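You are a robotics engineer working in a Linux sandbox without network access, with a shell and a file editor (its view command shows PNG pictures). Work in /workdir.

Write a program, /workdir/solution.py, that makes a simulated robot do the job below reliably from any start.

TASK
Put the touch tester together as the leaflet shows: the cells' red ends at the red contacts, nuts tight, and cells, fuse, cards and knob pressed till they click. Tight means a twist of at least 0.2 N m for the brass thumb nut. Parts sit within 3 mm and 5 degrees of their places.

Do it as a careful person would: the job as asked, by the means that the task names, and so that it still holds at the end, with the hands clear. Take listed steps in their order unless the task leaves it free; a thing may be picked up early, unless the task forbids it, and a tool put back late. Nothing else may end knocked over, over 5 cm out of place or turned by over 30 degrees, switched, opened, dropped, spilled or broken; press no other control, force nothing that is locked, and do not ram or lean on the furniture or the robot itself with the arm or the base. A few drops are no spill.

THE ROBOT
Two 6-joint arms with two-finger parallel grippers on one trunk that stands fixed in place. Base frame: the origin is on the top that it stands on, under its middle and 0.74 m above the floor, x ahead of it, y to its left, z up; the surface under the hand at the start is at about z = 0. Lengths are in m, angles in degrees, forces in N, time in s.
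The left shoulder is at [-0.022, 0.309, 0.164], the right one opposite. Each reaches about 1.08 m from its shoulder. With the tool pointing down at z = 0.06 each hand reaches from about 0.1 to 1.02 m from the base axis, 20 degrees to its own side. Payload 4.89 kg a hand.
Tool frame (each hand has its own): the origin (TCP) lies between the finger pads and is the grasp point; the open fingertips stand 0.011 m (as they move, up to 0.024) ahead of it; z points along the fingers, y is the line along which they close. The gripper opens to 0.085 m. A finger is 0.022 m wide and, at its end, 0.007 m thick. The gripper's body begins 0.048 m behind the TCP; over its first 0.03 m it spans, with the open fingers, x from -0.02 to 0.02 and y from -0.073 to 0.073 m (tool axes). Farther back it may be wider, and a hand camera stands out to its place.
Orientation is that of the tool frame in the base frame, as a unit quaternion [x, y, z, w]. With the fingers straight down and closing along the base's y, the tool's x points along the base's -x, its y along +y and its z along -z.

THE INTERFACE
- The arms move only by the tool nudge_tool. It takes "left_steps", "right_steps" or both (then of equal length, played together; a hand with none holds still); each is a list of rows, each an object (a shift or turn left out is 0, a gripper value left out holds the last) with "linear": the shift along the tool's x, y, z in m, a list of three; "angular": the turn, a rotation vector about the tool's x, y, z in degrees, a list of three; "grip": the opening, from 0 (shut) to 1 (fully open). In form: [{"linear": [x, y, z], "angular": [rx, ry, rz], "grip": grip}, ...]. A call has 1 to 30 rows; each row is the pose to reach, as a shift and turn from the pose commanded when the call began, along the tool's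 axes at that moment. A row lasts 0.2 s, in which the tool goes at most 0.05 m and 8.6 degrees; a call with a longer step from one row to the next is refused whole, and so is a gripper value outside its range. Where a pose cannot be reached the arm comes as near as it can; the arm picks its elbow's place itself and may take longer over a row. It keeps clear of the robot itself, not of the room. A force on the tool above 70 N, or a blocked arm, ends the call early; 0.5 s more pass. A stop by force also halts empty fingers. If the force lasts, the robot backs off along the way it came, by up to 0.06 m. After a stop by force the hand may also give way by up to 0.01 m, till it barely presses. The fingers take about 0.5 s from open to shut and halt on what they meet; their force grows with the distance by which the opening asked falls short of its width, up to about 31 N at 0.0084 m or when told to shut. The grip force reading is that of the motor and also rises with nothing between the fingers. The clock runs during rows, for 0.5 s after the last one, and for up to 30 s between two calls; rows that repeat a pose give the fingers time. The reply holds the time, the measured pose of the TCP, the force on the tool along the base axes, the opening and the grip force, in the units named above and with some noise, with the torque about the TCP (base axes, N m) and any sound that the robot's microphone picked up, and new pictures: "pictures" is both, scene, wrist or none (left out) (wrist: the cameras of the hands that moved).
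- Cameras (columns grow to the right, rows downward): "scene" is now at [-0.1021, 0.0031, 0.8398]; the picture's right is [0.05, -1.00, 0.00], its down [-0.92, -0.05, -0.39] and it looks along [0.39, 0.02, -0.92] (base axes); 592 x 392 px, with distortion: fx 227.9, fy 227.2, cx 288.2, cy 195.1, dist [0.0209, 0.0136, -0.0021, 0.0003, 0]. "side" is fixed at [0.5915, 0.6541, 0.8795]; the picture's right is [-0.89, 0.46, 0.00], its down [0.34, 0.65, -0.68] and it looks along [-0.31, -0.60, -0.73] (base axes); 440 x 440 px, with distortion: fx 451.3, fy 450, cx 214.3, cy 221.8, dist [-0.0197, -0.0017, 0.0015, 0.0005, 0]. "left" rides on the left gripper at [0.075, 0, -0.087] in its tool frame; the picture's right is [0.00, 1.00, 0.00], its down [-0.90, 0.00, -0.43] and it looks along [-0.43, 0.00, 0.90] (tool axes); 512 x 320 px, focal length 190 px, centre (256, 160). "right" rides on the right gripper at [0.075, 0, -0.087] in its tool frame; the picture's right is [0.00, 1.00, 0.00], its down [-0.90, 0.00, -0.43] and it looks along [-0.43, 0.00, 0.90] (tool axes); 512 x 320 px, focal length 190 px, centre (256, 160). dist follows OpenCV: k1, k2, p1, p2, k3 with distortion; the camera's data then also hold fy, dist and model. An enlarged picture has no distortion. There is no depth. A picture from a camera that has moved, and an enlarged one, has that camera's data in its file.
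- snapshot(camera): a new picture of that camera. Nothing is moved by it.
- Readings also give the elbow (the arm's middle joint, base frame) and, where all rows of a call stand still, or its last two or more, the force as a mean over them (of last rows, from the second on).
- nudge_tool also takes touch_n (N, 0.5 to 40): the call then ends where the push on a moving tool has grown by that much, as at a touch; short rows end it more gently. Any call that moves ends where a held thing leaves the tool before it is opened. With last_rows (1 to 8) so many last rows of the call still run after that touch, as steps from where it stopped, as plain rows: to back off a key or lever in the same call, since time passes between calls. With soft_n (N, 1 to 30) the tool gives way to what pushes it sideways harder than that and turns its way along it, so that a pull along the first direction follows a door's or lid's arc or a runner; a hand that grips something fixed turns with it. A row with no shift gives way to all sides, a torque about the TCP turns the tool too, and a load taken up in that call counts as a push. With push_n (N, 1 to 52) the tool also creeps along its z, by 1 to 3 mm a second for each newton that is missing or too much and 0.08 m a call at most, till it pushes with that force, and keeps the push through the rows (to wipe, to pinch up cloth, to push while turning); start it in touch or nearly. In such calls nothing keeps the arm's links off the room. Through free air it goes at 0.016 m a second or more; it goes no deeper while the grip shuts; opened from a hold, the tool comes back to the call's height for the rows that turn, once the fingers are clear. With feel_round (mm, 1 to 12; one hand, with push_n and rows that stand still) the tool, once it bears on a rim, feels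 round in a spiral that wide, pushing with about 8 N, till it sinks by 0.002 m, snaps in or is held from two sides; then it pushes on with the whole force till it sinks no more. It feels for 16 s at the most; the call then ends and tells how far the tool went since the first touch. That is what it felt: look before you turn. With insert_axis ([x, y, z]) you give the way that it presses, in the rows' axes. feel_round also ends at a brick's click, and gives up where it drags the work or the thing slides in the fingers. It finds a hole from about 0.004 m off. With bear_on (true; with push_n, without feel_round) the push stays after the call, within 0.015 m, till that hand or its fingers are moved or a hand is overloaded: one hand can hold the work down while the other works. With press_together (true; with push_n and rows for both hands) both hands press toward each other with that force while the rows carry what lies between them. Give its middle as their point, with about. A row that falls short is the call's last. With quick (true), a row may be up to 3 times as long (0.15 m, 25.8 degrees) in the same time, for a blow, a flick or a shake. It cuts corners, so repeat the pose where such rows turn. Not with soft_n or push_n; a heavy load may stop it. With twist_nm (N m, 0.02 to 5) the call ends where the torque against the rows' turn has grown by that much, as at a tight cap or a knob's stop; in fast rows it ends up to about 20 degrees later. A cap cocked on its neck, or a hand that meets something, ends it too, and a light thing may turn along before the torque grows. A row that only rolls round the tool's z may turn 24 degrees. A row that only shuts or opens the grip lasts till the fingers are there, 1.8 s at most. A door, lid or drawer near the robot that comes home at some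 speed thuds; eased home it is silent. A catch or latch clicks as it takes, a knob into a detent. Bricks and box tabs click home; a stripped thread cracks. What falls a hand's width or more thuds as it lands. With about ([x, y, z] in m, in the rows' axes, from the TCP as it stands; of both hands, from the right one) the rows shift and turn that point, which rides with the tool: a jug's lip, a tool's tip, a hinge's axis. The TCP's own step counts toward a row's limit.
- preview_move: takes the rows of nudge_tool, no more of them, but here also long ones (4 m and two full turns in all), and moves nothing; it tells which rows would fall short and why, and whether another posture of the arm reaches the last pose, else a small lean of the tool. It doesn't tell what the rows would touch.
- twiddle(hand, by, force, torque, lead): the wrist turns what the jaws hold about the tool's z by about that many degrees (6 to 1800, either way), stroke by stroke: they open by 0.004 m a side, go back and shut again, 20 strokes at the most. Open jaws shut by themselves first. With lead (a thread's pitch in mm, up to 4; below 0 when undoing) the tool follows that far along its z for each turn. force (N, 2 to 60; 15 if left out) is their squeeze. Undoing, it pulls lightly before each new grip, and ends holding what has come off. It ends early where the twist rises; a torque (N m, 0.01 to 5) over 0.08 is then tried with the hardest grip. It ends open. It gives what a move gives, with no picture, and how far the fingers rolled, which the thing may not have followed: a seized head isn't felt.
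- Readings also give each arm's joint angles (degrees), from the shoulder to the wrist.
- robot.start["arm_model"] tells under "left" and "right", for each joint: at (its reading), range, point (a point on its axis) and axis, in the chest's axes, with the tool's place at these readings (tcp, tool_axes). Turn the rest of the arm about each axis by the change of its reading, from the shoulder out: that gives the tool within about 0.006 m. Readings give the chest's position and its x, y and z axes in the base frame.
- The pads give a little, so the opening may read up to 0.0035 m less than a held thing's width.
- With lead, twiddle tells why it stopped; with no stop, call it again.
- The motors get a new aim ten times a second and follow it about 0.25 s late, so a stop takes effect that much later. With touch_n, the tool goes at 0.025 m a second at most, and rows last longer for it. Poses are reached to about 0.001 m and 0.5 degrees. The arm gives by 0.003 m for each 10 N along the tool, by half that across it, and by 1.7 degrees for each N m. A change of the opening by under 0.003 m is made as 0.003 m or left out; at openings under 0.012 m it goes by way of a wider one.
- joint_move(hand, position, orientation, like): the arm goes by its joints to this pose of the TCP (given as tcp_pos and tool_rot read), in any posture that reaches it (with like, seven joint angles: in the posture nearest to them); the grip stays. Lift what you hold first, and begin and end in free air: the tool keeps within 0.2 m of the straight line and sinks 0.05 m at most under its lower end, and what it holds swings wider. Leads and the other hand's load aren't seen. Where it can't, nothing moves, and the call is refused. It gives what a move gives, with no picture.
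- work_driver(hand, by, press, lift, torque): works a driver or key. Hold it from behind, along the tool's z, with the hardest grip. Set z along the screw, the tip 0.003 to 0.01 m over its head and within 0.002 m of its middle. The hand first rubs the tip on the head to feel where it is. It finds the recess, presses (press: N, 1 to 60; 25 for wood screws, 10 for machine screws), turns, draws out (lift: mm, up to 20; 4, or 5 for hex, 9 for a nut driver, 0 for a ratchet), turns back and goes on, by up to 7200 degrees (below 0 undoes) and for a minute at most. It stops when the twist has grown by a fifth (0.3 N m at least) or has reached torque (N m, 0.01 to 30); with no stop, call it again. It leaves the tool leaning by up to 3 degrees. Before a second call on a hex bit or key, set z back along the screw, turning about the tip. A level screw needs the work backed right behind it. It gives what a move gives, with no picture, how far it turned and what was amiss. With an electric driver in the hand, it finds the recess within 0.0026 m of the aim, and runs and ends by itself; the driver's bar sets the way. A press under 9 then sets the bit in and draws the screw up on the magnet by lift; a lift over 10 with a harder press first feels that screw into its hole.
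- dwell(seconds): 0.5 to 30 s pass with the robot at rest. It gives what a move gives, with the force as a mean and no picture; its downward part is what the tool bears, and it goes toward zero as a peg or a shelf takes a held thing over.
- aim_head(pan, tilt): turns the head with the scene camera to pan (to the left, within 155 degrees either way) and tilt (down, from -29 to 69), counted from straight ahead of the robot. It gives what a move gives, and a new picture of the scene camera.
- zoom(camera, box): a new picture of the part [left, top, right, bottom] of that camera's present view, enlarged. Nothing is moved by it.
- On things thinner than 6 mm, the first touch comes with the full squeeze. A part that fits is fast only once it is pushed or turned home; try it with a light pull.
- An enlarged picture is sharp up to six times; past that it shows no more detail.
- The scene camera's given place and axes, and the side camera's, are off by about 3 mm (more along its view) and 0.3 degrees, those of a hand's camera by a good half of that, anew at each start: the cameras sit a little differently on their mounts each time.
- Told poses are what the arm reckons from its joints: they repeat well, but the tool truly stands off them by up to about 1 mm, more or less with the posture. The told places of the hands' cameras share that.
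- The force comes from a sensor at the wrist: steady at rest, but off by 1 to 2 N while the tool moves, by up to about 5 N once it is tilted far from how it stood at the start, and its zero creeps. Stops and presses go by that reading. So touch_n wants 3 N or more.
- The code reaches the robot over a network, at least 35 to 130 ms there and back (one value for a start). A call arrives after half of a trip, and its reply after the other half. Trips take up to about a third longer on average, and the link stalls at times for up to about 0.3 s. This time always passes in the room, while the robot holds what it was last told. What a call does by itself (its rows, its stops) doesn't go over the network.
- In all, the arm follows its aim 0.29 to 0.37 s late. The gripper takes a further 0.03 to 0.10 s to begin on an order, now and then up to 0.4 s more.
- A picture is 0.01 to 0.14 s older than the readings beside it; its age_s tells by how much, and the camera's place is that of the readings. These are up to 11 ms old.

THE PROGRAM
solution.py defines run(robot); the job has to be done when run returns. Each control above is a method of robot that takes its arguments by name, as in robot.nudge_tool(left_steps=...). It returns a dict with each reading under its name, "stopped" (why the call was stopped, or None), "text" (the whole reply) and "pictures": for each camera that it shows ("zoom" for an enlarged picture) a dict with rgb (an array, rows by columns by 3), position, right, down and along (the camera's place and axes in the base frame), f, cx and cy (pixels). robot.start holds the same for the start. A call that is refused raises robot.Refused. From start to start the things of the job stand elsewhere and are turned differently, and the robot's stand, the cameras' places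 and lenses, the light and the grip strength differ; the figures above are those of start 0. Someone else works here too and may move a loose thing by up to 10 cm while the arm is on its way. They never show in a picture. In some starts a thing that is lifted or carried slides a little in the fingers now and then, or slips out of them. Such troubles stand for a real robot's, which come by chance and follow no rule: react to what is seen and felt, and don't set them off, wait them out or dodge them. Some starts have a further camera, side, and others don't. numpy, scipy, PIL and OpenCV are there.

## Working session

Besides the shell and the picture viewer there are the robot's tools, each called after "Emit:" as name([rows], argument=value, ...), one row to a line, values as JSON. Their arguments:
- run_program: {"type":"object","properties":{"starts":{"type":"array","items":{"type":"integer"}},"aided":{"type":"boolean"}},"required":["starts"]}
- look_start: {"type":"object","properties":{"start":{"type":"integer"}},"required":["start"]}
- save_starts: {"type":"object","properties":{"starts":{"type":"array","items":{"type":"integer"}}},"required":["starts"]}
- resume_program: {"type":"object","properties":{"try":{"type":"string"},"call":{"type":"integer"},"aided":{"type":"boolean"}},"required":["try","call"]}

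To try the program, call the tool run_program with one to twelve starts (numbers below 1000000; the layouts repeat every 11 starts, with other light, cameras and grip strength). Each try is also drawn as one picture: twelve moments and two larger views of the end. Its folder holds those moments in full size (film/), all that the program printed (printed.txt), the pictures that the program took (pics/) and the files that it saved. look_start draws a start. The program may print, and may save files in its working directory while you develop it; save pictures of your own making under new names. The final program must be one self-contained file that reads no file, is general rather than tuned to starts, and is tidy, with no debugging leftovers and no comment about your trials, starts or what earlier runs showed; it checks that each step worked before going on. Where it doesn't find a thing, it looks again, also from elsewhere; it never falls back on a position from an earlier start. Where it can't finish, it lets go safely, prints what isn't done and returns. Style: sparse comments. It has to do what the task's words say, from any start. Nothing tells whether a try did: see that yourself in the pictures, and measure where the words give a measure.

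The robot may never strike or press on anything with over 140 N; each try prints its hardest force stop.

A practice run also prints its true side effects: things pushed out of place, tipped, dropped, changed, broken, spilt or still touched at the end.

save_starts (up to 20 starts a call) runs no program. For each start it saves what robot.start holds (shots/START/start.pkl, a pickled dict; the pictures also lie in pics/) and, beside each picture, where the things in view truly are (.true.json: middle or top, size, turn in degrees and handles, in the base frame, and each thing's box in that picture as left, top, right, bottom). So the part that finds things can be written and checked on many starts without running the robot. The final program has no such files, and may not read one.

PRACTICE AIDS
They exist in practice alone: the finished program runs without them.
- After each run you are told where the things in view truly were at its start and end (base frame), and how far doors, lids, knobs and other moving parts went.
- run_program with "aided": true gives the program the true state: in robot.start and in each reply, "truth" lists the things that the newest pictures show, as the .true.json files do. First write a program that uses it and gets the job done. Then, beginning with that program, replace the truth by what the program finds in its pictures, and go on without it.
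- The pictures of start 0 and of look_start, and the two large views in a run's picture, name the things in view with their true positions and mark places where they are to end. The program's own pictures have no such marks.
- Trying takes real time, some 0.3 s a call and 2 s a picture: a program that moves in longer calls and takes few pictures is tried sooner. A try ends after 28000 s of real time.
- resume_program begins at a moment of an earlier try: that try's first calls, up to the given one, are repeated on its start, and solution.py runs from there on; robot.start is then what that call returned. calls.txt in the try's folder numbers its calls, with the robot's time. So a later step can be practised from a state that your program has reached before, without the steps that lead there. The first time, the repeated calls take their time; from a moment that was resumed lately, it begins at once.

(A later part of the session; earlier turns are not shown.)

```bash
cd /workdir && cat src/a_geom.py src/b_parts.py src/b_partskinds.py
```

```text
"""Assembles the touch tester with two arms, guided by the hand cameras."""
import collections
import copy
import itertools
import math
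import re

import cv2
import numpy as np
from scipy.spatial import ConvexHull
from scipy.spatial.transform import Rotation

MM = 0.001
EX, EY, EZ = np.eye(3)
DOWN = np.diag([-1.0, 1.0, -1.0])


# ---------------------------------------------------------------- poses

def rot(vector):
    """Rotation matrix of a rotation vector in degrees."""
    return cv2.Rodrigues(np.radians(np.asarray(vector, float)))[0]


def rotvec(R):
    return np.degrees(Rotation.from_matrix(R).as_rotvec())


def pose(p=(0, 0, 0), R=None):
    T = np.eye(4)
    T[:3, 3] = p
    if R is not None:
        T[:3, :3] = R
    return T


def at(x=0.0, y=0.0, z=0.0, R=None):
    """A pose given in millimetres."""
    return pose(np.array([x, y, z]) * MM, R)


def inv(T):
    return np.linalg.inv(T)


def apply(T, points):
    return np.asarray(points) @ T[:3, :3].T + T[:3, 3]


def shifted(T, shift):
    return pose(T[:3, 3] + shift, T[:3, :3])


def unit(v):
    return np.asarray(v, float) / np.linalg.norm(v)


def frame(z, x):
    z = unit(z)
    x = unit(x - z * (np.asarray(x) @ z))
    return np.column_stack([x, np.cross(z, x), z])


def heading(v):
    return math.degrees(math.atan2(v[1], v[0]))


def flat(p, yaw):
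    return pose(p, rot(EZ * yaw))


def angle(a, b):
    return math.degrees(math.acos(np.clip(unit(a) @ unit(b), -1, 1)))


def blend(poses):
    poses = np.array(poses)
    return pose(poses[:, :3, 3].mean(0), Rotation.from_matrix(poses[:, :3, :3]).mean().as_matrix())


def gap(A, B):
    """Distance and angle between two poses."""
    cosine = (np.trace(A[:3, :3].T @ B[:3, :3]) - 1) / 2
    return np.linalg.norm(A[:3, 3] - B[:3, 3]), math.degrees(math.acos(np.clip(cosine, -1, 1)))


# ---------------------------------------------------------------- shapes (built in millimetres)

def box(x0, x1, y0, y1, z0, z1):
    return np.array(list(itertools.product((x0, x1), (y0, y1), (z0, z1))), float)


def ring(x, y, r, z, n=24, phase=0.0):
    a = np.radians(phase) + np.arange(n) * 2 * np.pi / n
    return np.column_stack([x + r * np.cos(a), y + r * np.sin(a), np.full(n, z)])


def lathe(x, y, profile, n=24, phase=0.0):
    return np.vstack([ring(x, y, r, z, n, phase) for r, z in profile])


def rounded(x0, x1, y0, y1, z0, z1, r):
    a = math.sqrt(2) - 1
    offsets = np.array([np.roll([1, a, a], k) for k in range(3)]) * r
    corners = box(x0 + r, x1 - r, y0 + r, y1 - r, z0 + r, z1 - r)
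    signs = box(-1, 1, -1, 1, -1, 1)
    return (corners[:, None] + signs[:, None] * offsets).reshape(-1, 3)


def rect(x0, x1, y0, y1, z):
    return np.array([[x0, y0, z], [x1, y0, z], [x1, y1, z], [x0, y1, z]], float)


class Shape:
    """Convex solids and flat marks, as edges to match and as planes that hide."""

    def __init__(self, solids=(), marks=(), smooth=(), hiding=()):
        points, edges, self.planes, self.corners = [], [], [], []
        count = 0
        for kind, group in (("sharp", solids), ("smooth", smooth), ("hiding", hiding)):
            for solid in group:
                solid = np.asarray(solid, float) * MM
                hull = ConvexHull(solid)
                faces = hull.equations
                self.planes.append(np.unique(faces.round(7), axis=0))
                self.corners.append(solid)
                for i, (simplex, others) in enumerate(zip(hull.simplices, hull.neighbors)):
                    for k, j in enumerate(others):
                        cosine = faces[i, :3] @ faces[j, :3]
                        if kind != "hiding" and i < j and cosine < 0.9999:
                            ends = np.delete(simplex, k) + count
                            edges.append((*ends, *faces[i, :3], *faces[j, :3], kind == "sharp" and cosine < 0.8))
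                points.append(solid)
                count += len(solid)
        for mark in marks:
            mark = np.asarray(mark, float) * MM
            normal = unit(np.cross(mark, np.roll(mark, -1, axis=0)).sum(0))
            for k in range(len(mark)):
                edges.append((count + k, count + (k + 1) % len(mark), *normal, *normal, True))
            points.append(mark)
            count += len(mark)
        edges = np.array(edges, float).reshape(-1, 9)
        self.points = np.vstack(points)
        self.ends = edges[:, :2].astype(int)
        self.normals = edges[:, 2:8].reshape(-1, 2, 3)
        self.sharp = edges[:, 8] > 0
        self.middle = (self.points.min(0) + self.points.max(0)) / 2

    def hides(self, eye, points, grow=0.0):
        """Which points are hidden from the eye; both in the shape's own frame."""
        hidden = np.zeros(len(points), bool)
        rays = points - eye
        length = np.linalg.norm(rays, axis=1)
        rays = rays / length[:, None]
        for planes, corners in zip(self.planes, self.corners):
            centre = corners.mean(0) - eye
            reach = np.linalg.norm(corners - corners.mean(0), axis=1).max() + 2 * abs(grow)
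            near = np.flatnonzero(centre @ centre - (rays @ centre) ** 2 < reach ** 2)
            if not len(near):
                continue
            rate = rays[near] @ planes[:, :3].T
            rate[np.abs(rate) < 1e-9] = 1e-9
            t = (grow - planes[:, :3] @ eye - planes[:, 3]) / rate
            enter = np.where(rate < 0, t, 0).max(1)
            leave = np.minimum(np.where(rate > 0, t, 9).min(1), length[near])
            hidden[near] |= leave > enter
        return hidden

    def distance(self, points):
        """Lower bound of the distance of points (own frame) from the solids."""
        return np.min([(points @ p[:, :3].T + p[:, 3]).max(1) for p in self.planes], axis=0)


# ---------------------------------------------------------------- pictures and edge matching

def sight_gaps(eye, points, capsules):
    """How near the lines from the eye to the points come to capsules (rows: two ends and a radius)."""
    ray, run, off = (points - eye)[:, None], capsules[:, 3:6] - capsules[:, :3], eye - capsules[:, :3]
    rr, cc, rc = (ray * ray).sum(-1), (run * run).sum(-1) + 1e-9, (ray * run).sum(-1)
    ro, co = (ray * off).sum(-1), (run * off).sum(-1)
    s = np.clip((rc * co - ro * cc) / np.maximum(rr * cc - rc * rc, 1e-15), 0, 1)
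    t = np.clip((rc * s + co) / cc, 0, 1)
    s = np.clip((rc * t - ro) / rr, 0, 1)
    return (np.linalg.norm(off + ray * s[..., None] - run * t[..., None], axis=-1) - capsules[:, 6]).min(1, initial=1.0)


class View:
    """A picture with its camera pose; `screens` (shape, pose) and `bars` (capsules) block the sight."""

    def __init__(self, picture, correction=None):
        self.rgb = np.asarray(picture["rgb"])
        self.size = np.array(self.rgb.shape[1::-1])
        self.f = float(picture["f"])
        self.centre = np.array([picture["cx"], picture["cy"]], float)
        axes = np.column_stack([picture[k] for k in ("right", "down", "along")])
        u, _, vt = np.linalg.svd(axes)
        self.told = pose(picture["position"], u @ vt)
        self.T = self.told if correction is None else self.told @ correction
        self.screens = []
        self.bars = np.zeros((0, 7))
        self.colours = self.labels = None
        self.tone = cv2.GaussianBlur(np.sqrt(self.rgb.astype(np.float32) + 12), (0, 0), 0.7)

    @property
    def eye(self):
        return self.T[:3, 3]

    def project(self, points):
        local = (np.asarray(points) - self.eye) @ self.T[:3, :3]
        return local[..., :2] / np.maximum(local[..., 2:], 1e-4) * self.f + self.centre

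    def rays(self, pixels):
        xy = (np.asarray(pixels, float) - self.centre) / self.f
        return np.concatenate([xy, np.ones_like(xy[..., :1])], -1) @ self.T[:3, :3].T

    def on_level(self, pixels, z):
        rays = self.rays(pixels)
        return self.eye + rays * ((z - self.eye[2]) / np.minimum(rays[..., 2:], -1e-3))

    def inside(self, pixels, margin=0.0):
        return np.all((pixels >= margin) & (pixels <= self.size - margin), axis=-1)

    def blocked(self, points, grow=0.6 * MM):
        hidden = sight_gaps(self.eye, points, self.bars) < 0
        for shape, T in self.screens:
            back = inv(T)
            hidden |= shape.hides(apply(back, self.eye), apply(back, points), grow)
        return hidden

    def sample(self, image, pixels):
        grid = (np.asarray(pixels) - 0.5).astype(np.float32)
        grid = grid[:, None] if grid.ndim == 2 else grid
        values = cv2.remap(image, grid[..., 0], grid[..., 1], cv2.INTER_LINEAR, borderMode=cv2.BORDER_REPLICATE)
        return values[:, 0] if np.ndim(pixels) == 2 else values


def edge_samples(view, shape, T, spacing=4.0):
    """Visible points on the shape's edges: edge numbers, fractions along them, own-frame points, picture normals."""
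    eye = apply(inv(T), view.eye)
    a, b = shape.points[shape.ends[:, 0]], shape.points[shape.ends[:, 1]]
    facing = np.einsum("ijk,ik->ij", shape.normals, eye - a) > 0
    shown = (facing[:, 0] != facing[:, 1]) | (facing[:, 0] & shape.sharp)
    ahead = np.minimum(*[(apply(T, e) - view.eye) @ view.T[:3, 2] for e in (a, b)]) > 0.01
    run = view.project(apply(T, b)) - view.project(apply(T, a))
    length = np.linalg.norm(run, axis=1)
    edges = np.flatnonzero(shown & ahead & (length > 0.3))
    counts = np.floor(np.minimum(length[edges], 2000) / spacing + (edges * 0.618) % 1).astype(int)
    index = np.repeat(edges, counts)
    fraction = (np.arange(len(index)) - np.repeat(np.cumsum(counts) - counts, counts) + 0.5) / np.repeat(counts, counts)
    points = a[index] + (b - a)[index] * fraction[:, None]
    keep = np.flatnonzero(view.inside(view.project(apply(T, points)), 3))
    keep = keep[~shape.hides(eye, points[keep], -0.05 * MM)]
    keep = keep[~view.blocked(apply(T, points[keep]))]
    along = run[index[keep]] / length[index[keep], None]
    return index[keep], fraction[keep], points[keep], np.column_stack([along[:, 1], -along[:, 0]])


def edge_offsets(view, pixels, normals, width):
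    """Offset along each normal to the likeliest edge within about `width` pixels, and its weight."""
    reach = int(math.ceil(2.2 * width)) + 2
    steps = np.arange(-reach, reach + 1, dtype=float)
    line = pixels[:, None] + normals[:, None] * steps[None, :, None]
    along = np.column_stack([-normals[:, 1], normals[:, 0]])[:, None]
    profile = sum(view.sample(view.tone, line + along * k) for k in (-1.5, 0, 1.5)) / 3
    slope = np.linalg.norm(profile[:, 2:] - profile[:, :-2], axis=2)
    left, mid, right = slope[:, :-2], slope[:, 1:-1], slope[:, 2:]
    offsets = steps[2:-2] + 0.5 * (right - left) / np.maximum(2 * mid - left - right, 1e-6)
    offsets = np.clip(offsets, steps[2:-2] - 0.5, steps[2:-2] + 0.5)
    strength = mid ** 2 / (mid ** 2 + 0.7 ** 2) * ((mid >= left) & (mid > right))
    best = np.argmax(strength * np.exp(-0.5 * (offsets / (1.5 * width)) ** 2), axis=1)
    rows = np.arange(len(best))
    return offsets[rows, best], strength[rows, best]


FREE = (15, 15, 15, 15, 15, 15)
UPRIGHT = (15, 15, 0.5, 0.15, 0.15, 15)


def fit(views, shape, T, slack=UPRIGHT, width=6.0, axes=None):
    """Refines a pose on the pictures' edges. `slack` is how far (mm, degrees) it may plausibly move
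    along and about `axes` (default: the base axes). Returns the pose and the share of edges that match."""
    axes = np.eye(3) if axes is None else axes
    shapes = shape if isinstance(shape, list) else [shape] * len(views)
    slack = np.maximum(np.array(slack, float), 1e-3)
    moved = np.zeros(6)
    widths = [max(width * 0.7 ** k, 1.0) for k in range(int(math.log(max(width, 1)) / 0.357) + 4)]
    score = 0.0
    for w in widths:
        pivot = apply(T, shapes[0].middle)
        rows, offsets, strengths = [], [], []
        for view, shape in zip(views, shapes):
            _, _, points, normals = edge_samples(view, shape, T, 3.0 + 0.5 * w)
            if len(points) < 5:
                continue
            world = apply(T, points)
            pixels = view.project(world)
            offset, strength = edge_offsets(view, pixels, normals, w)
            motions = [np.broadcast_to(e * MM, world.shape) for e in axes.T]
            motions += [np.cross(e, world - pivot) * math.radians(1) for e in axes.T]
            rows.append(np.column_stack([((view.project(world + 0.01 * m) - pixels) * normals).sum(1) * 100
                                         for m in motions]))
            offsets.append(offset)
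            strengths.append(strength)
        if not rows:
            return T, 0.0
        J, offset, strength = np.vstack(rows), np.concatenate(offsets), np.concatenate(strengths)
        step = np.zeros(6)
        for scale in (2.0, 1.2, 0.8, 0.6):
            weight = strength / (1 + ((offset - J @ step) / (scale * w)) ** 2) ** 2 / (4.0 * w ** 2)
            step = np.linalg.solve(J.T @ (J * weight[:, None]) + np.diag(slack ** -2.0),
                                   J.T @ (weight * offset) - moved * slack ** -2.0)
        moved += step
        turn = rot(axes @ step[3:])
        T = pose(pivot + turn @ (T[:3, 3] - pivot) + axes @ step[:3] * MM, turn @ T[:3, :3])
        score = float(np.mean(strength * (np.abs(offset - J @ step) < 1.2)))
    return T, score


# ---------------------------------------------------------------- the parts (millimetres)

STUDS = ((-88, -20), (88, -20))
SLOTS = (-50, -22, 6, 34)
SHAFT = (60, 30)
CELL_BAYS = ((-52, -52), (52, -52))
BOARD_SEAT = at(0, 30, 16)
COVER_SEAT = at(0, 0, 36)
DECK = 39.0


def wedge(profile, span):
    """A prism along y from an outline in x and z."""
    return np.array([(x, y, z) for x, z in profile for y in span], float)


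def funnel(x, y, half, slot, mouth, z0, z1, z2):
    """A socket: four walls round a slot with a chamfered mouth."""
    walls = []
    for k in (-1, 1):
        for axis in (0, 1):
            outline = [(slot[axis], z0), (half[axis], z0), (half[axis], z2), (mouth[axis], z2), (slot[axis], z1)]
            span = mouth[1] if axis == 0 else half[0]
            wall = wedge(outline, (-span, span)) * (k, 1, 1)
            walls.append(wall[:, [axis, 1 - axis, 2]] + (x, y, 0))
    return walls


def chassis_walls():
    return [box(-105, 105, -90, -87, 0, 36), box(-105, 105, 87, 90, 0, 36),
            box(-105, -102, -90, 90, 0, 36), box(102, 105, -90, 90, 0, 36)]


def studs():
    return [lathe(x, y, [(3.05, 36.3), (3.05, 49.3), (1.85, 51.3)], 16) for x, y in STUDS]


def chassis_shape():
    solids = chassis_walls() + funnel(0, -52, (5, 12), (1.1, 8), (2.25, 9.15), 8, 16.5, 17.9)
    smooth = studs()
    for k in (-1, 1):
        solids.append(lathe(88 * k, -20, [(4.85, 8), (4.85, 36.3)], 6))
        solids += [lathe(68 * k, y, [(3.95, 8), (3.95, 16)], 6) for y in (12, 48)]
        smooth.append(lathe(68 * k, 48, [(1.2, 16), (1.2, 21), (0.7, 23)], 8))
    for x, y in CELL_BAYS:
        solids.append(box(x - 32.8, x + 32.8, y - 6.8, y + 6.8, 8, 12))
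        contact = wedge([(32.8, 8), (36.2, 8), (36.2, 27), (34.5, 27), (32.8, 24)], (-8, 8))
        clip = wedge([(9.5, 8), (12.55, 8), (12.55, 23.75), (10.65, 23.75), (9.5, 22.5)], (20, 30))[:, [1, 0, 2]]
        solids += [contact * (k, 1, 1) + (x, y, 0) for k in (-1, 1)]
        solids += [clip * (k, j, 1) + (x, y, 0) for k in (-1, 1) for j in (-1, 1)]
    return Shape(solids, smooth=smooth, hiding=[box(-105, 105, -90, 90, 0, 8)])


def board_shape():
    solids = [box(-75, 75, -25, 25, 0, 1.7)]
    marks = [ring(68 * k, 18, 2.27, 1.7) for k in (-1, 1)]
    marks += [rect(-58, 50, y - 0.4, y + 0.4, 1.7) for y in (-22.27, -20.54, 20.54, 22.27)]
    for x in SLOTS:
        solids += funnel(x, 0, (4.55, 19.05), (1.1, 15.4), (2.34, 16.55), 1.7, 10.5, 11.7)
    smooth = [rounded(53, 67, -7, 7, 0.7, 13.6, 0.8), lathe(60, 0, [(2.95, 13.6), (2.95, 34.2), (1.9, 35.8)], 16)]
    return Shape(solids, marks, smooth)


def cover_pieces():
    marks = [ring(x, y, 3.37, 3.1) for x, y in STUDS] + [ring(*SHAFT, 4.5, 3.1), rect(-62, 46, 49.1, 77, 3.1)]
    for x in SLOTS:
        marks += [rect(x - 1.8, x + 1.8, 13.9, 46.1, 3.1), rect(x - 9.2, x + 9.2, 51.9, 74.2, 3.1)]
    handle = [rounded(-31.8, 31.8, -35.8, -24.2, 17, 28, 3)]
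    handle += [rounded(x - 4, x + 4, -36, -24, 0, 18, 1.5) for x in (-28, 28)]
    return [box(-105, 105, -90, 90, 0, 3.1)], marks, handle


def cell_piece(start, end):
    return lathe(0, 0, [(9.03, start), (9.03, end)], 32)[:, [2, 0, 1]]


def fuse_blades():
    blade = np.vstack([rect(-t, t, -w, w, z) for t, w, z in ((0.4, 2.8, 7.7), (0.4, 2.8, 1.1), (0.12, 2.35, 0))])
    return [blade + (0, y, 0) for y in (-4.73, 4.73)]


def card_shape(foot):
    return Shape([box(-0.85, 0.85, -15, 15, foot, 26.5)], [rect(-1.82, 1.82, -11, 11, 42.05)], [CARD_HEAD])


def pin_end(r, foot, shoulder, top):
    return Shape(smooth=[lathe(0, 0, [(r, foot), (r, shoulder), (1.88, top)], 16)], marks=[ring(0, 0, 1.88, top, 16)])


def knurl(r, z):
    return ring(0, 0, 1, z, 48) * np.array([(r, r, 1), (r - 0.63, r - 0.63, 1)] * 24)


FUSE_BODY = rounded(-2.3, 2.3, -9.5, 9.5, 7.65, 19.85, 1)
CARD_HEAD = rounded(-4.05, 4.05, -15, 15, 26, 42, 1.9)
NUT_DISC = lathe(0, 0, [(12.4, 5), (12.4, 13.2), (11.7, 14)], 24, 7.5)
KNOB_BODY = lathe(0, 0, [(10.87, 0), (10.87, 14.5), (9.4, 16)], 32)
CHASSIS = chassis_shape()
BOARD = board_shape()
COVER = Shape(*cover_pieces())
CELL = Shape([cell_piece(-32.5, 20.9), cell_piece(20.9, 31.7)])
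FUSE = Shape(fuse_blades(), smooth=[FUSE_BODY])
CARD = card_shape(0)
NUT = Shape(marks=[ring(0, 0, 3.3, 14, 32), knurl(12.33, 14), knurl(13.06, 13.2), knurl(13.06, 5),
                   *[mark[::-1] for mark in (ring(0, 0, 3.3, 0, 32), ring(0, 0, 7, 0), knurl(13.06, 5), knurl(13.06, 13.2))]],
            hiding=[NUT_DISC, lathe(0, 0, [(7, 0), (7, 7)])])
KNOB = Shape(smooth=[KNOB_BODY], marks=[ring(0, 0, 7.2, 16.05, 32)])
PIN_ENDS = {"knob": pin_end(2.95, -3, 9.2, 10.8), "nut": pin_end(3.05, 0, 10.3, 12.3)}
LEAFLET = Shape(hiding=[wedge([(-96.5, 0), (96.5, 0), (0, 265)], (-210, 210))[:, [1, 0, 2]]])
LEAFLET_SCREEN = Shape(hiding=[wedge([(-101, 0), (101, 0), (-10, 275), (10, 275)], (-218, 218))[:, [1, 0, 2]]])
CARTONS = Shape(hiding=[box(-6, 400, -1000, 1000, 0, 110)])


# ---------------------------------------------------------------- the gripper

def tip(width):
    """How far the fingertips stand ahead of the TCP at an opening, in millimetres."""
    return math.sqrt(57.4 ** 2 - (width / 2 - 5.5) ** 2) - 32.7


def finger_shape(width):
    outline = [(11, 37.4), (11, 4.5), (9.68, 1.32), (6.5, 0)]
    pieces = [[(k * x, y, -z) for k in (-1, 1) for y in span for x, z in outline] for span in ((0, 1.56), (1.56, 6.6))]
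    pieces.append([(x, y, -z) for x in (-7, 7) for y, z in ((6.6, 6.4), (11.55, 6.4), (13.55, 11.4), (13.55, 30), (6.6, 30))])
    return Shape([(np.array(p) + (0, width / 2, tip(width))) * (1, k, 1) for p in pieces for k in (-1, 1)])


def gripper_shape(width):
    y, z = width / 2, tip(width)
    pieces = [box(-11, 11, y - 0.3, y + 6.8, z - 38, z), box(-7.5, 7.5, y, y + 14, z - 38, z - 6),
              np.vstack([box(-20, 20, y - 1, y + 16, z - 50, z - 35), box(-20, 20, 3, 24, -70, -60)]),
              np.vstack([box(-14, 14, y + 8, y + 33, z - 52, z - 35), box(-14, 14, 45, 73, -78, -55)])]
    return Shape(hiding=[p * (1, k, 1) for p in pieces for k in (-1, 1)] + [box(-38, 38, -42, 42, -140, -62)])


def gripper_balls(width):
    """Spheres (centres in the tool frame, radii) that stand for the hand; the first 14 are the fingers' ends."""
    y, z = width / 2, tip(width)
    pads = [(x, y + 3.3, z - 3.5, 3.6) for x in (-8, 0, 8)] + [(x, y + 3.3, z - 14, 3.6) for x in (-7.5, 7.5)]
    links = [(0, y + 7.5, z - 13, 7), (0, y + 7.5, z - 26, 8), (7, y + 8, z - 45, 13), (-7, y + 8, z - 45, 13),
             (0, y + 22, z - 47, 14), (0, (y + 80) / 2, (z - 107) / 2, 15), (0, 57, -62, 17)]
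    balls = [(a, k * b, c, r) for group in (pads, links) for a, b, c, r in group for k in (-1, 1)]
    balls += [(0, 0, -68, 24), (0, 0, -95, 42), (0, 0, -130, 42), (80, 0, -98, 27), (55, 0, -125, 20)]
    balls = np.array(balls) * MM
    return balls[:, :3], balls[:, 3]


# ---------------------------------------------------------------- how the parts look

GREY, MAT, RED, ORANGE, YELLOW, GREEN, BLUE, PURPLE, WHITE = (1 << k for k in range(9))
ANY = 511
CARD_COLOURS = {"red": RED, "blue": BLUE, "yellow": YELLOW, "white": WHITE}


def grid(xs, ys, zs):
    return np.array(list(itertools.product(xs, ys, zs)), float)


class Kind:
    """A part's shape and looks. `patches` are (colours, possible middles, least and greatest area) of what gives it
    away, `probes` are (colours, points) that must show so, and `rests` are the ways it can lie. `core` is a piece
    of one colour, `standing` what shows of it when it stands in a slot, and `axis` the line that it is round about.
    `cap` is a probe of its top face, which shows as grey from behind."""

    def __init__(self, name, shape, patches, probes, rests=(np.eye(4),), yaws=range(0, 360, 10), lifts=(0, 7, 14),
                 slack=(15, 15, 8, 8, 8, 15), tries=1, core=None, standing=None, axis=None, phases=(0,), cap=None):
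        self.name, self.shape, self.rests, self.yaws, self.slack, self.tries = name, shape, rests, yaws, slack, tries
        self.patches = [(colours, np.array(middles) * MM, area) for colours, middles, area in patches]
        self.lifts = np.array(lifts) * MM
        self.core = core and (core[0], Shape(smooth=[core[1]]))
        self.standing, self.axis, self.phases = standing or shape, axis, phases
        self.capped = np.array([group is cap for group in probes + [cap] for _ in (group[1] if group else ())])
        probes = probes + [cap] if cap else probes
        self.probes = np.vstack([points for _, points in probes]) * MM
        self.colours = np.concatenate([[colours] * len(points) for colours, points in probes])
        self.weights = np.concatenate([[1 / len(probes) / len(points)] * len(points) for _, points in probes])
        self.reach = np.linalg.norm(shape.points - shape.middle, axis=1).max()
        corners = shape.points[ConvexHull(shape.points).vertices]
        corners = np.unique(corners[np.argmax(corners @ grid(*[(-1, 0.01, 1)] * 3).T, axis=0)], axis=0)
        sides = [np.linspace(a, b, 6)[1:-1] for a, b in shape.points[shape.ends]
                 if np.linalg.norm(a - b) > 0.12 and a[2] == 0]
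        self.hull = np.vstack([corners, *sides])

    def looks(self, view, poses):
        """The colours that the probes should have in a picture, for each of some poses."""
        behind = ((view.eye - poses[:, :3, 3]) * poses[:, :3, 2]).sum(1) < 0.3 * math.dist(view.eye, poses[0, :3, 3])
        return np.where(behind[:, None] & self.capped, GREY, self.colours)


def outline(x, y, z):
    sides = np.linspace(-0.85, 0.85, 5)
    return np.vstack([grid(sides * x, (-y, y), [z]), grid((-x, x), sides * y, [z])])


def leaning(height, half, degrees):
    return [at(z=height + half * abs(math.sin(math.radians(a))), R=rot(EY * a)) for a in degrees]


SIDEWAYS, EDGEWAYS, HEADLONG = rot(EY * 90), rot(EX * 90), rot(EX * 180)
KINDS = {kind.name: kind for kind in [
    Kind("cover", COVER, [(RED, [(SLOTS[0], 63, 3)], (150, 900)), (BLUE, [(SLOTS[1], 63, 3)], (150, 900))],
         [(colour, grid((x - 5, x + 5), (57, 69), [3])) for x, colour in zip(SLOTS, CARD_COLOURS.values())]
         + [(WHITE, outline(99, 84, 3)), (ANY - WHITE, outline(111, 96, 3))],
         yaws=range(0, 360, 4), lifts=(0, 18, 36), slack=(15, 15, 8, 8, 8, 15)),
    Kind("chassis", CHASSIS, [(RED, [(34.5 + x, y, 23) for x, y in CELL_BAYS], (18, 900))],
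         [(RED, grid([34.5 + x for x, _ in CELL_BAYS], (-56, -48), [25])), (ANY - MAT, outline(99, 84, 30)),
          (ANY - MAT, outline(99, 84, 2)), (MAT, outline(122, 107, 20))],
         yaws=range(0, 360, 4), lifts=[0], slack=(15, 15, 1, 0.2, 0.2, 15), tries=2),
    Kind("board", BOARD, [(BLUE, [(60, 0, 9)], (70, 700))],
         [(BLUE, grid((55, 65), (-5, 5), [9])), (GREEN, grid((-70, -64), (-10, 0, 10), [1.7])),
          (GREEN | YELLOW, grid((-60, -36, -8, 20, 48, 70), (-20, 20), [1.7])), (GREY, grid(SLOTS, (-12, 0, 12), [9]))],
         leaning(0, 75, (0, -8, 8)), range(0, 360, 4)),
    *[Kind(name + " card", CARD, [(colour, [(0, 0, 35), (0, 0, 41)], (90, 1100))],
           [(colour, grid((-2.9, 2.9), (-13, -6, 6, 13), (39, 41))), (colour, grid([0], (-12, 0, 12), (29, 35))),
            (ANY - colour, grid([0], (-24, 24), [38]))],
           [at(z=5), at(z=4.05, R=SIDEWAYS), at(z=42, R=HEADLONG), at(z=15, R=EDGEWAYS)], tries=2,
           core=(colour, CARD_HEAD), standing=card_shape(14))
      for name, colour in CARD_COLOURS.items()],
    Kind("cell", CELL, [(PURPLE, [(-6, 0, 0)], (350, 1700))],
         [(PURPLE, grid((-28, -15, 0, 15), (-4, 4), (-4, 4))), (RED, grid([26], (-4, 4), (-4, 4)))],
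         leaning(9, 32, (0, -10, 10)), core=(PURPLE | RED, cell_piece(-32.5, 31.7)), axis=EX),
    Kind("nut", NUT, [(YELLOW, [(0, 0, 11)], (200, 1100))],
         [(YELLOW, ring(0, 0, 9.5, 11, 8)), (ANY - YELLOW, ring(0, 0, 21, 8, 8))],
         [at(), at(z=14, R=HEADLONG), at(z=13, R=EDGEWAYS)], range(0, 360, 15), slack=(15, 15, 6, 5, 5, 15), tries=2,
         core=(YELLOW, lathe(0, 0, [(12.5, 5), (12.5, 14)])), axis=EZ, phases=(0, 5, -5)),
    Kind("knob", KNOB, [(WHITE, [(0, 0, 16)], (60, 330)), (ANY - MAT, [(0, 0, 8)], (300, 1000))],
         [(GREY, ring(0, 0, 9.3, 14, 8)), (GREY, ring(0, 0, 9.3, 8, 8, 22)), (MAT, ring(0, 0, 21, 8, 8))],
         [at(), at(z=16, R=HEADLONG), at(z=10.9, R=EDGEWAYS)], range(0, 360, 15), slack=(15, 15, 6, 5, 5, 15), tries=2,
         core=(ANY - MAT, KNOB_BODY), axis=EZ, cap=(WHITE, ring(0, 0, 3.5, 16, 6))),
    Kind("fuse", FUSE, [(ORANGE, [(0, 0, 13.7)], (45, 420))],
         [(ORANGE, grid([0], (-7.5, -3, 3, 7.5), (10, 17.5))), (GREY | WHITE, grid([0], (-4.7, 4.7), [4])),
          (ANY - ORANGE, grid((-16, 16), (-16, 16), (-2, 30)))],
         [at(z=2.3, R=SIDEWAYS), at(z=19.85, R=HEADLONG), at(z=9.5, R=EDGEWAYS), at(z=10, R=rot(EY * 115)),
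          at(z=0, R=rot(EY * 65))], slack=(15, 15, 8, 15, 15, 15), tries=2, core=(ORANGE, FUSE_BODY))]}
```

```bash
cd /workdir && cat src/c_arms.py
```

```text
# ---------------------------------------------------------------- kinematics and clearance

UPPER, FORE, WRIST, TOOL, OFFSET = 0.425, 0.392, 0.1, 0.242, 0.134
LOWEST = np.array([-165, -90, 12, -60, 22, -168])
HIGHEST = np.array([165, 105, 157.5, 265, 158, 168])
CAMERA = at(75, 0, -87.8, np.array([[0, -0.9027, -0.4303], [1, 0, 0], [0, -0.4303, 0.9027]]))
COLLAR = 0.1
STAND = np.array([[0, 0, 0, 0, 0, 0.06, 0.048], [0.035, 0, 0.095, -0.08, 0, 0.095, 0.028],
                  [0, 0, 0.1, -0.15, 0, 0.8, 0.022]])


def ball_gaps(centres, radii, capsules):
    """Least gap between spheres (n, k, 3) and capsules (n or 1, m, 7), for each n."""
    a, run = capsules[:, None, :, :3], capsules[:, None, :, 3:6] - capsules[:, None, :, :3]
    to = centres[:, :, None] - a
    t = np.clip((to * run).sum(-1) / np.maximum((run * run).sum(-1), 1e-9), 0, 1)
    return (np.linalg.norm(to - t[..., None] * run, axis=-1) - radii[:, None] - capsules[:, None, :, 6]).min((1, 2))


class Chain:
    """One arm with its elbow up; the left one is the mirror image of the right."""

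    def __init__(self, base):
        self.flip = np.array([1.0, -np.sign(base[1]), 1.0])
        self.base = np.asarray(base, float)

    def links(self, q):
        """Capsules (n, 8, 7) from the foot to the flange, and tool poses (n, 4, 4)."""
        pan, lift, elbow, wrist, bend, roll = np.radians(np.atleast_2d(q)).T[:, :, None]
        out = np.cos(pan) * EX + np.sin(pan) * EY
        side = np.cos(pan) * EY - np.sin(pan) * EX

        def along(a):
            return np.cos(a) * EZ + np.sin(a) * out

        hub = self.base * self.flip + 0 * out
        shoulder = hub + 0.138 * side
        joint = shoulder + UPPER * along(lift)
        first = joint - 0.131 * side + FORE * along(lift + elbow)
        second = first + 0.127 * side
        reach = along(lift + elbow - wrist + np.pi / 2)
        third = second + WRIST * reach
        z = np.cos(bend) * side + np.sin(bend) * along(lift + elbow - wrist + np.pi)
        x = -np.cos(roll) * reach - np.sin(roll) * np.cross(z, reach)
        T = np.tile(np.eye(4), (len(z), 1, 1))
        T[:, :3, :3] = np.stack([x, np.cross(z, x), z], -1) * self.flip[:, None] * self.flip
        T[:, :3, 3] = (third + TOOL * z) * self.flip
        bones = [(hub - 0.164 * EZ, hub - 0.13 * EZ, 0.075), (hub - 0.1 * EZ, hub + 0.02 * EZ, 0.06),
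                 (shoulder - 0.1 * side, shoulder + 0.02 * side, 0.06), (shoulder, joint, 0.052),
                 (joint - 0.13 * side, joint + 0.01 * side, 0.057), (joint - 0.131 * side, first, 0.04),
                 (first - 0.02 * side, second, 0.042), (second - 0.01 * reach, third + 0.01 * reach, 0.042),
                 (third - 0.02 * z, third + 0.09 * z, 0.042)]
        capsules = [np.column_stack([a * self.flip, b * self.flip, np.full(len(z), r)]) for a, b, r in bones]
        return np.stack(capsules, 1), T

    def solve(self, poses):
        """Joint angles (n, 6) for tool poses; NaN where there are none within the limits."""
        poses = np.asarray(poses).reshape(-1, 4, 4)
        x, z = poses[:, :3, 0] * self.flip, poses[:, :3, 2] * self.flip
        centre = (poses[:, :3, 3] - self.base) * self.flip - TOOL * z
        with np.errstate(invalid="ignore", divide="ignore"):
            pan = np.arctan2(centre[:, 1], centre[:, 0]) - np.arcsin(OFFSET / np.hypot(centre[:, 0], centre[:, 1]))
            out = np.cos(pan)[:, None] * EX + np.sin(pan)[:, None] * EY
            bend = np.arccos(np.clip((z * np.cross(EZ, out)).sum(1), -1, 1))
            pitch = np.arctan2((z * out).sum(1), z[:, 2]) - np.pi / 2
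            reach = np.cos(pitch)[:, None] * EZ + np.sin(pitch)[:, None] * out
            rest = centre - WRIST * reach
            u, v = (rest * out).sum(1), rest[:, 2]
            elbow = np.arccos((u * u + v * v - UPPER ** 2 - FORE ** 2) / (2 * UPPER * FORE))
            lift = np.arctan2(u, v) - np.arctan2(FORE * np.sin(elbow), UPPER + FORE * np.cos(elbow))
            roll = np.arctan2((x * np.cross(reach, z)).sum(1), -(x * reach).sum(1))
            q = np.degrees(np.column_stack([pan, lift, elbow, lift + elbow - pitch + np.pi / 2, bend, roll]))
            q[:, 3] = (q[:, 3] + 76) % 360 - 76
        return q


def within_limits(q):
    return np.all((q >= LOWEST) & (q <= HIGHEST), axis=-1)


def arm_balls(capsules):
    """Spheres along the links beyond the shoulder."""
    counts = {3: 5, 4: 3, 5: 7, 6: 3, 7: 3, 8: 3}
    spots = [(k, t) for k, n in counts.items() for t in np.linspace(0, 1, n)]
    index, t = np.array([k for k, _ in spots]), np.array([t for _, t in spots])[None, :, None]
    return capsules[:, index, :3] * (1 - t) + capsules[:, index, 3:6] * t, capsules[0, index, 6]


def between(A, B, count):
    """Poses on the straight way from A to B, both included."""
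    t = np.linspace(0, 1, count + 1)[:, None]
    poses = np.tile(np.eye(4), (count + 1, 1, 1))
    poses[:, :3, 3] = A[:3, 3] + (B[:3, 3] - A[:3, 3]) * t
    poses[:, :3, :3] = A[:3, :3] @ Rotation.from_rotvec(rotvec(A[:3, :3].T @ B[:3, :3]) * t, degrees=True).as_matrix()
    return poses


def straight(A, B, step=0.01, turn=3.0):
    distance, degrees = gap(A, B)
    return between(A, B, max(1, math.ceil(max(distance / step, degrees / turn))))


def paced(poses, step, turn):
    """Thins out a dense path into rows."""
    rows, last = [], poses[0]
    for here, ahead in zip(poses[1:], poses[2:]):
        distance, degrees = gap(last, ahead)
        if distance > step or degrees > turn:
            rows.append(here)
            last = here
    return rows + [poses[-1]]


class Setback(Exception):
    """A move or a look did not work out; the step may be tried again."""


class Impasse(Exception):
    """The job cannot be finished."""


class Arm:
    """One arm with its gripper and camera."""

    def __init__(self, robot, name, room):
        self.robot, self.name, self.room = robot, name, room
        start = robot.start
        self.chain = Chain(np.add(start["arm_model"][name]["point"][0], start["chest position"]))
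        room.feet.append(self.chain.base)
        self.other = None
        self.load = self.grasp = None
        self.mat = None
        self.sounds = ""
        self.correction = np.eye(4)
        self.note(start)
        self.aim = self.T.copy()
        self.home = pose(np.array([0.4, -0.52, 0.35]) * self.chain.flip, DOWN)
        self.at_home = self.body(self.chain.solve(self.home), 85)
        self.mount = inv(self.T) @ View(start["pictures"][name]).told

    def note(self, reply):
        name = self.name
        self.T = pose(reply[name + "_tcp_pos"], Rotation.from_quat(reply[name + "_tool_rot"]).as_matrix())
        self.width = reply[name + "_gripper_width"] / MM
        self.force = np.array(reply.get(name + "_mean force", reply[name + "_ft_force"]))

    def call(self, tool, **arguments):
        reply = getattr(self.robot, tool)(**arguments)
        for arm in (self, self.other):
            arm.note(reply)
        self.sounds += " ".join(line for line in reply["text"].split("\n") if line.startswith("heard"))
        return reply

    def rows(self, poses, width=None):
        grip = {} if width is None else {"grip": float(np.clip(width / 85.0, 0, 1))}
        rows, last = [], np.zeros(3)
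        for step in (inv(self.aim) @ T for T in poses):
            turn = rotvec(step[:3, :3])
            last = min(turn, turn - 360 * unit(turn + 1e-12), key=lambda v: np.linalg.norm(v - last))
            rows.append(dict(linear=step[:3, 3].tolist(), angular=last.tolist(), **grip))
        return rows

    def play(self, poses, width=None, **options):
        """Runs through the poses; returns why it stopped early, if it did."""
        for k in range(0, len(poses), 30):
            part = poses[k:k + 30]
            reply = self.call("nudge_tool", **{self.name + "_steps": self.rows(part, width)}, **options)
            self.aim = part[-1].copy()
            distance, degrees = gap(self.aim, self.T)
            if reply["stopped"] or options.get("push_n") or distance > 0.015 or degrees > 3:
                self.aim = self.T.copy() if degrees > 1.5 else pose(self.T[:3, 3], self.aim[:3, :3])
                return reply["stopped"] or "fell short"
        return None

    def line(self, goal, step=0.02, hold=0, **options):
        return self.play(list(straight(self.aim, goal, step, 6.0)[1:]) + [goal] * hold, **options)

    def fingers(self, width):
        self.play([self.aim] * 4, width)

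    def roll_to(self, goal):
        """Moves by the joints to a pose close by that differs mainly by the roll of the wrist."""
        start, end = self.chain.solve([self.aim, goal])
        self.play([*self.chain.links(np.linspace(start, end, 2 + int(abs(end - start)[5] / 7))[1:])[1], goal])

    def pause(self, seconds=0.5):
        self.call("dwell", seconds=seconds)

    def sink(self, goal, heights):
        """Comes down over a pose in stages and learns how far the arm stands off its aim; returns what to aim at."""
        aim = goal
        for height in heights:
            self.line(shifted(aim, EZ * height), 0.008, hold=1)
            here = shifted(self.T, EZ * (goal[2, 3] - self.T[2, 3]))
            aim = blend([aim] + [goal @ inv(here) @ aim] * 3)
        return aim

    # ---- clearance and routes

    def balls(self, poses, width, load=None):
        centres, radii = gripper_balls(width)
        if load is not None:
            thing, held = load
            centres = np.vstack([centres, apply(held, thing.kind.hull)])
            radii = np.concatenate([radii, np.zeros(len(thing.kind.hull))])
        return np.einsum("nij,kj->nki", poses[:, :3, :3], centres) + poses[:, None, :3, 3], radii

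    def body(self, q=None, width=None):
        """Capsules that stand for the whole arm."""
        capsules, T = self.chain.links(self.chain.solve(self.T) if q is None else q)
        centres, radii = self.balls(T, width or self.width, self.load)
        return np.vstack([capsules[0], np.column_stack([centres[0], centres[0], radii])])

    def own_gaps(self, q, width, load=None, partner=None, meeting=False):
        """Gaps to the robot's own body, beyond what its controller insists on."""
        capsules, T = self.chain.links(q)
        hand, limb = self.balls(T, width, load), arm_balls(capsules)
        partner = self.other.body() if partner is None else partner
        return np.min([ball_gaps(*hand, capsules[:, :4]) - 0.016, ball_gaps(*hand, STAND[None]) - 0.004,
                       ball_gaps(*hand, capsules[:, 5:6]) - 0.01,
                       ball_gaps(limb[0][:, -6:], limb[1][-6:], capsules[:, :4]) - 0.02,
                       ball_gaps(*limb, STAND[None]) - 0.012, ball_gaps(*limb, partner[None]) - 0.025,
                       ball_gaps(*limb, partner[None, 2:4]) - 0.034, ball_gaps(*hand, partner[None, 2:4]) - 0.038,
                       ball_gaps(*hand, partner[None, :9]) - 0.025,
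                       ball_gaps(*hand, partner[None, 9:]) - (-1.0 if meeting else 0.008)], axis=0)

    def room_gaps(self, q, width, load=None, skip=(), pads=True):
        capsules, T = self.chain.links(q)
        hand, limb = self.balls(T, width, load), arm_balls(capsules)
        first = 0 if pads else 14
        centres = np.concatenate([hand[0][:, first:], limb[0][:, 8:]], axis=1)
        radii = np.concatenate([hand[1][first:], limb[1][8:] + 0.008])
        return (self.room.distance(centres.reshape(-1, 3), skip).reshape(len(T), -1) - radii).min(1)

    def free(self, poses, margin=0.012, load=None, width=None):
        """Which tool poses can be held with room to spare."""
        q = self.chain.solve(poses)
        good = within_limits(q)
        width = self.width if width is None else width
        if good.any():
            good[good] = (self.own_gaps(q[good], width, load) > 0) & (self.room_gaps(q[good], width, load) > margin)
        return good

    def ways(self, start, goal):
        """Dense joint paths from one pose to another, the plainest first."""
        def by_line(A, B):
            return self.chain.solve(straight(A, B))

        def by_joints(A, B):
            a, b = self.chain.solve([A, B])
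            span = np.abs(b - a) / (0.9, 0.9, 0.9, 1.5, 1.5, 2.5)
            return np.linspace(a, b, 2 + int(np.nan_to_num(span).max()))

        def outward(T, z):
            away = unit((T[:3, 3] - self.chain.base) * (1, 1, 0))
            near = max(0.0, 0.3 - (T[:3, 3] - self.chain.base) @ away)
            rise = max(0.0, z - T[2, 3])
            return shifted(T, EZ * rise + away * min(near, rise))

        for z in (0.0, 0.12, 0.17, 0.24, 0.34):
            A, B = outward(start, z), outward(goal, z)
            for method in (by_line, by_joints):
                yield np.vstack([by_line(start, A), method(A, B), by_line(B, goal)])
        rolls = self.chain.solve([start, goal])[:, 5]
        chance = np.random.default_rng(0)
        for k in range(120):
            A, B = outward(start, chance.uniform(0, 0.3)), outward(goal, chance.uniform(0, 0.3))
            q = np.nan_to_num(self.chain.solve([A, B])).mean(0) + chance.normal(0, (12, 12, 12, 15, 15, 0))
            q[5] = chance.uniform(rolls.min(), rolls.max())
            via = self.chain.links(np.clip(q, LOWEST, HIGHEST))[1][0]
            yield np.vstack([by_line(start, A), by_joints(A, via), by_joints(via, B), by_line(B, goal)])

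    def route(self, goal):
        """Clear paths to a pose: first those with ample room, then the widest of the tight ones."""
        tight = []
        for q in self.ways(self.aim, goal):
            beyond = np.maximum(LOWEST - q, q - HIGHEST)
            if not np.all(beyond < np.maximum(beyond[0], 0) + 1.5) or np.abs(np.diff(q, axis=0)).max() > 12:
                continue
            T = self.chain.links(q)[1]
            from_ends = np.linalg.norm(T[:, :3, 3] - T[[0, -1], None, :3, 3], axis=2)
            abroad = np.linalg.norm(T[:, :2, 3] - T[[0, -1], None, :2, 3], axis=2).min(0) > 0.05
            centres, radii = self.balls(T[abroad], self.width, self.load)
            height = (centres[..., 2] - radii).min(initial=1.0)
            if height < 0.055:
                continue

            def clear(gaps, margin, widening):
                return np.all(gaps >= np.minimum(margin, (gaps[[0, -1], None] - 1.5 * MM + widening * from_ends).min(0)))

            room, own = self.room_gaps(q, self.width, self.load), self.own_gaps(q, self.width, self.load)
            T[0], T[-1] = self.aim, goal
            if height > 0.07 and clear(room, 0.018, 0.1) and clear(own, 0.003, 0.1):
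                yield T
            elif clear(room, 0.006, 0) and clear(own, -0.008, 0):
                tight.append((-np.minimum(room, 0.018).mean() - np.minimum(own, 0).min(), T))
        yield from (T for _, T in sorted(tight, key=lambda t: t[0]))

    def allowed(self, path, further=()):
        """Asks the controller whether it can follow a path and then go on through some poses."""
        scale = 1.0
        while len(rows := paced(path, 0.05 * scale, 12 * scale) + list(further)) > 30:
            scale *= 1.3
        try:
            return "every row is in reach" in self.robot.preview_move(**{self.name + "_steps": self.rows(rows)})["text"]
        except self.robot.Refused:
            return False

    def go(self, goal, further=()):
        """Travels through free air; returns False, without moving, if there is no way."""
        for path in itertools.islice(self.route(goal), 3):
            if self.allowed(path, further):
                rows = paced(path, 0.03 if self.load else 0.045, 8.0)
                stopped = self.play(rows + [goal])
                if stopped:
                    raise Setback(f"the {self.name} arm was stopped on its way: {stopped}")
                self.trim()
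                return True
        return False

    def trim(self):
        """Keeps the tracked aim from drifting away from the readings."""
        distance, degrees = gap(self.aim, self.T)
        if distance > 1.5 * MM or degrees > 0.9:
            goal, self.aim = self.aim, self.T.copy()
            self.line(goal, hold=1)

    # ---- camera

    def picture(self, *boxes):
        """An enlarged picture of one part of the camera's view, or of four that make up the whole."""
        shots = [self.robot.zoom(camera=self.name, box=[float(b) for b in box])["pictures"]["zoom"] for box in boxes]
        tiles = [np.asarray(shot["rgb"]) for shot in shots]
        rgb = np.vstack([np.hstack(tiles[:2]), np.hstack(tiles[2:])]) if len(tiles) == 4 else tiles[0]
        view = View({**shots[0], "rgb": rgb}, self.correction)
        view.tool = view.told @ inv(self.mount)
        view.screens = [(gripper_shape(self.width), view.tool), *self.room.backdrop()]
        view.bars = np.vstack([STAND, self.body()[:7], self.other.body()[:9]])
        if self.mat is not None:
            paint(view, self.mat)
        return view

    def overview(self):
        return self.picture(*[(x, y, x + 256, y + 160) for y in (0, 160) for x in (0, 256)])

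    def look(self, points, spare=1.3, most=6.0):
        """An enlarged picture of the part of the view that holds the points."""
        local = apply(inv(self.T @ self.mount @ self.correction), np.atleast_2d(points))
        pixels = np.clip(local[:, :2] / np.maximum(local[:, 2:], 0.01) * 190.4 + (256, 160), 0, (512, 320))
        low, high = pixels.min(0), pixels.max(0)
        share = ((high - low) / (512, 320)).max() * spare
        if share > 0.75:
            return self.overview()
        half = np.array([256, 160]) * max(share, 1 / most)
        middle = np.clip((low + high) / 2, half, (512, 320) - half)
        return self.picture([*(middle - half), *(middle + half)])

    def viewpoints(self, point, distance, taken):
        """Tool poses with a clear sight of a point, apart from the eyes `taken`; the handiest first."""
        away = heading(point - self.chain.base)
        leans = [(0, 0), (15, 0), (30, 0), (45, 0), (25, 50), (25, -50), (20, 180)]
        poses, costs = [], []
        for (lean, swing), yaw, side in itertools.product(leans, range(0, 360, 30), (-0.3, 0, 0.3)):
            R = frame(rot(EZ * (away + swing)) @ rot(EY * lean) @ -EZ, rot(EZ * yaw) @ EX)
            poses.append(pose(point - R @ (CAMERA[:3, 3] + distance * unit((-0.27, side, 1))), R))
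            costs.append(lean + (0 if taken or side else 10))
        poses = np.array(poses)
        eyes = (poses @ CAMERA)[:, :3, 3]
        q = self.chain.solve(poses)
        travel = np.abs(q - self.chain.solve(self.T)) @ (0.3, 0.2, 0.2, 0.2, 0.2, 0.15)
        costs = costs + travel + [2 * max(0.0, angle(eye - point, EZ) - 25) for eye in eyes]
        good = self.free(poses, 0.02) & [all(angle(eye - point, old - point) > 28 for old in taken) for eye in eyes]
        for k in np.argsort(np.where(good, costs, 1e9))[:good.sum()]:
            bars = np.vstack([STAND, self.chain.links(q[k])[0][0, :6], self.other.body()])
            above = point + np.linspace(0.06, distance, 8)[:, None] * unit(eyes[k] - point)
            if sight_gaps(eyes[k], point[None], bars)[0] > 0.012 and self.room.distance(above).min() > 0.008:
                yield poses[k]

    def calibrate(self):
        """Finds how the camera really sits on its mount, from the look of the fingers."""
        sights = []
        for width in (85, 50, 14):
            self.fingers(width)
            self.pause()
            for side in ((-1, 1) if width > 20 else (0,)):
                spot = np.array([4, side * (self.width / 2 + 3), tip(self.width) - 14]) * MM
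                view = self.look(apply(self.T, spot), most=3.6)
                view.screens = []
                sights.append((view, finger_shape(self.width), inv(self.T) @ view.told))
        self.mount = blend([mount for _, _, mount in sights])
        for view, _, _ in sights:
            view.T = self.mount
        shapes = [shape for _, shape, _ in sights]
        views, T, score = [view for view, _, _ in sights], np.eye(4), 0.0
        for step, width in ((2.2, 12), (0.7, 5)):
            offsets = np.array([p for p in grid(*[(0, -step, step)] * 3) if not (p[0] and p[1])]) * (1, 1, 2) * MM
            fits = [fit(views, shapes, shifted(T, self.mount[:3, :3] @ offset), (4, 4, 4, 0.2, 0.2, 0.2), width)
                    for offset in offsets]
            T, score = max(fits + [(T, score)], key=lambda f: f[1])
        self.correction = inv(self.mount) @ inv(T) @ self.mount
        return score
```

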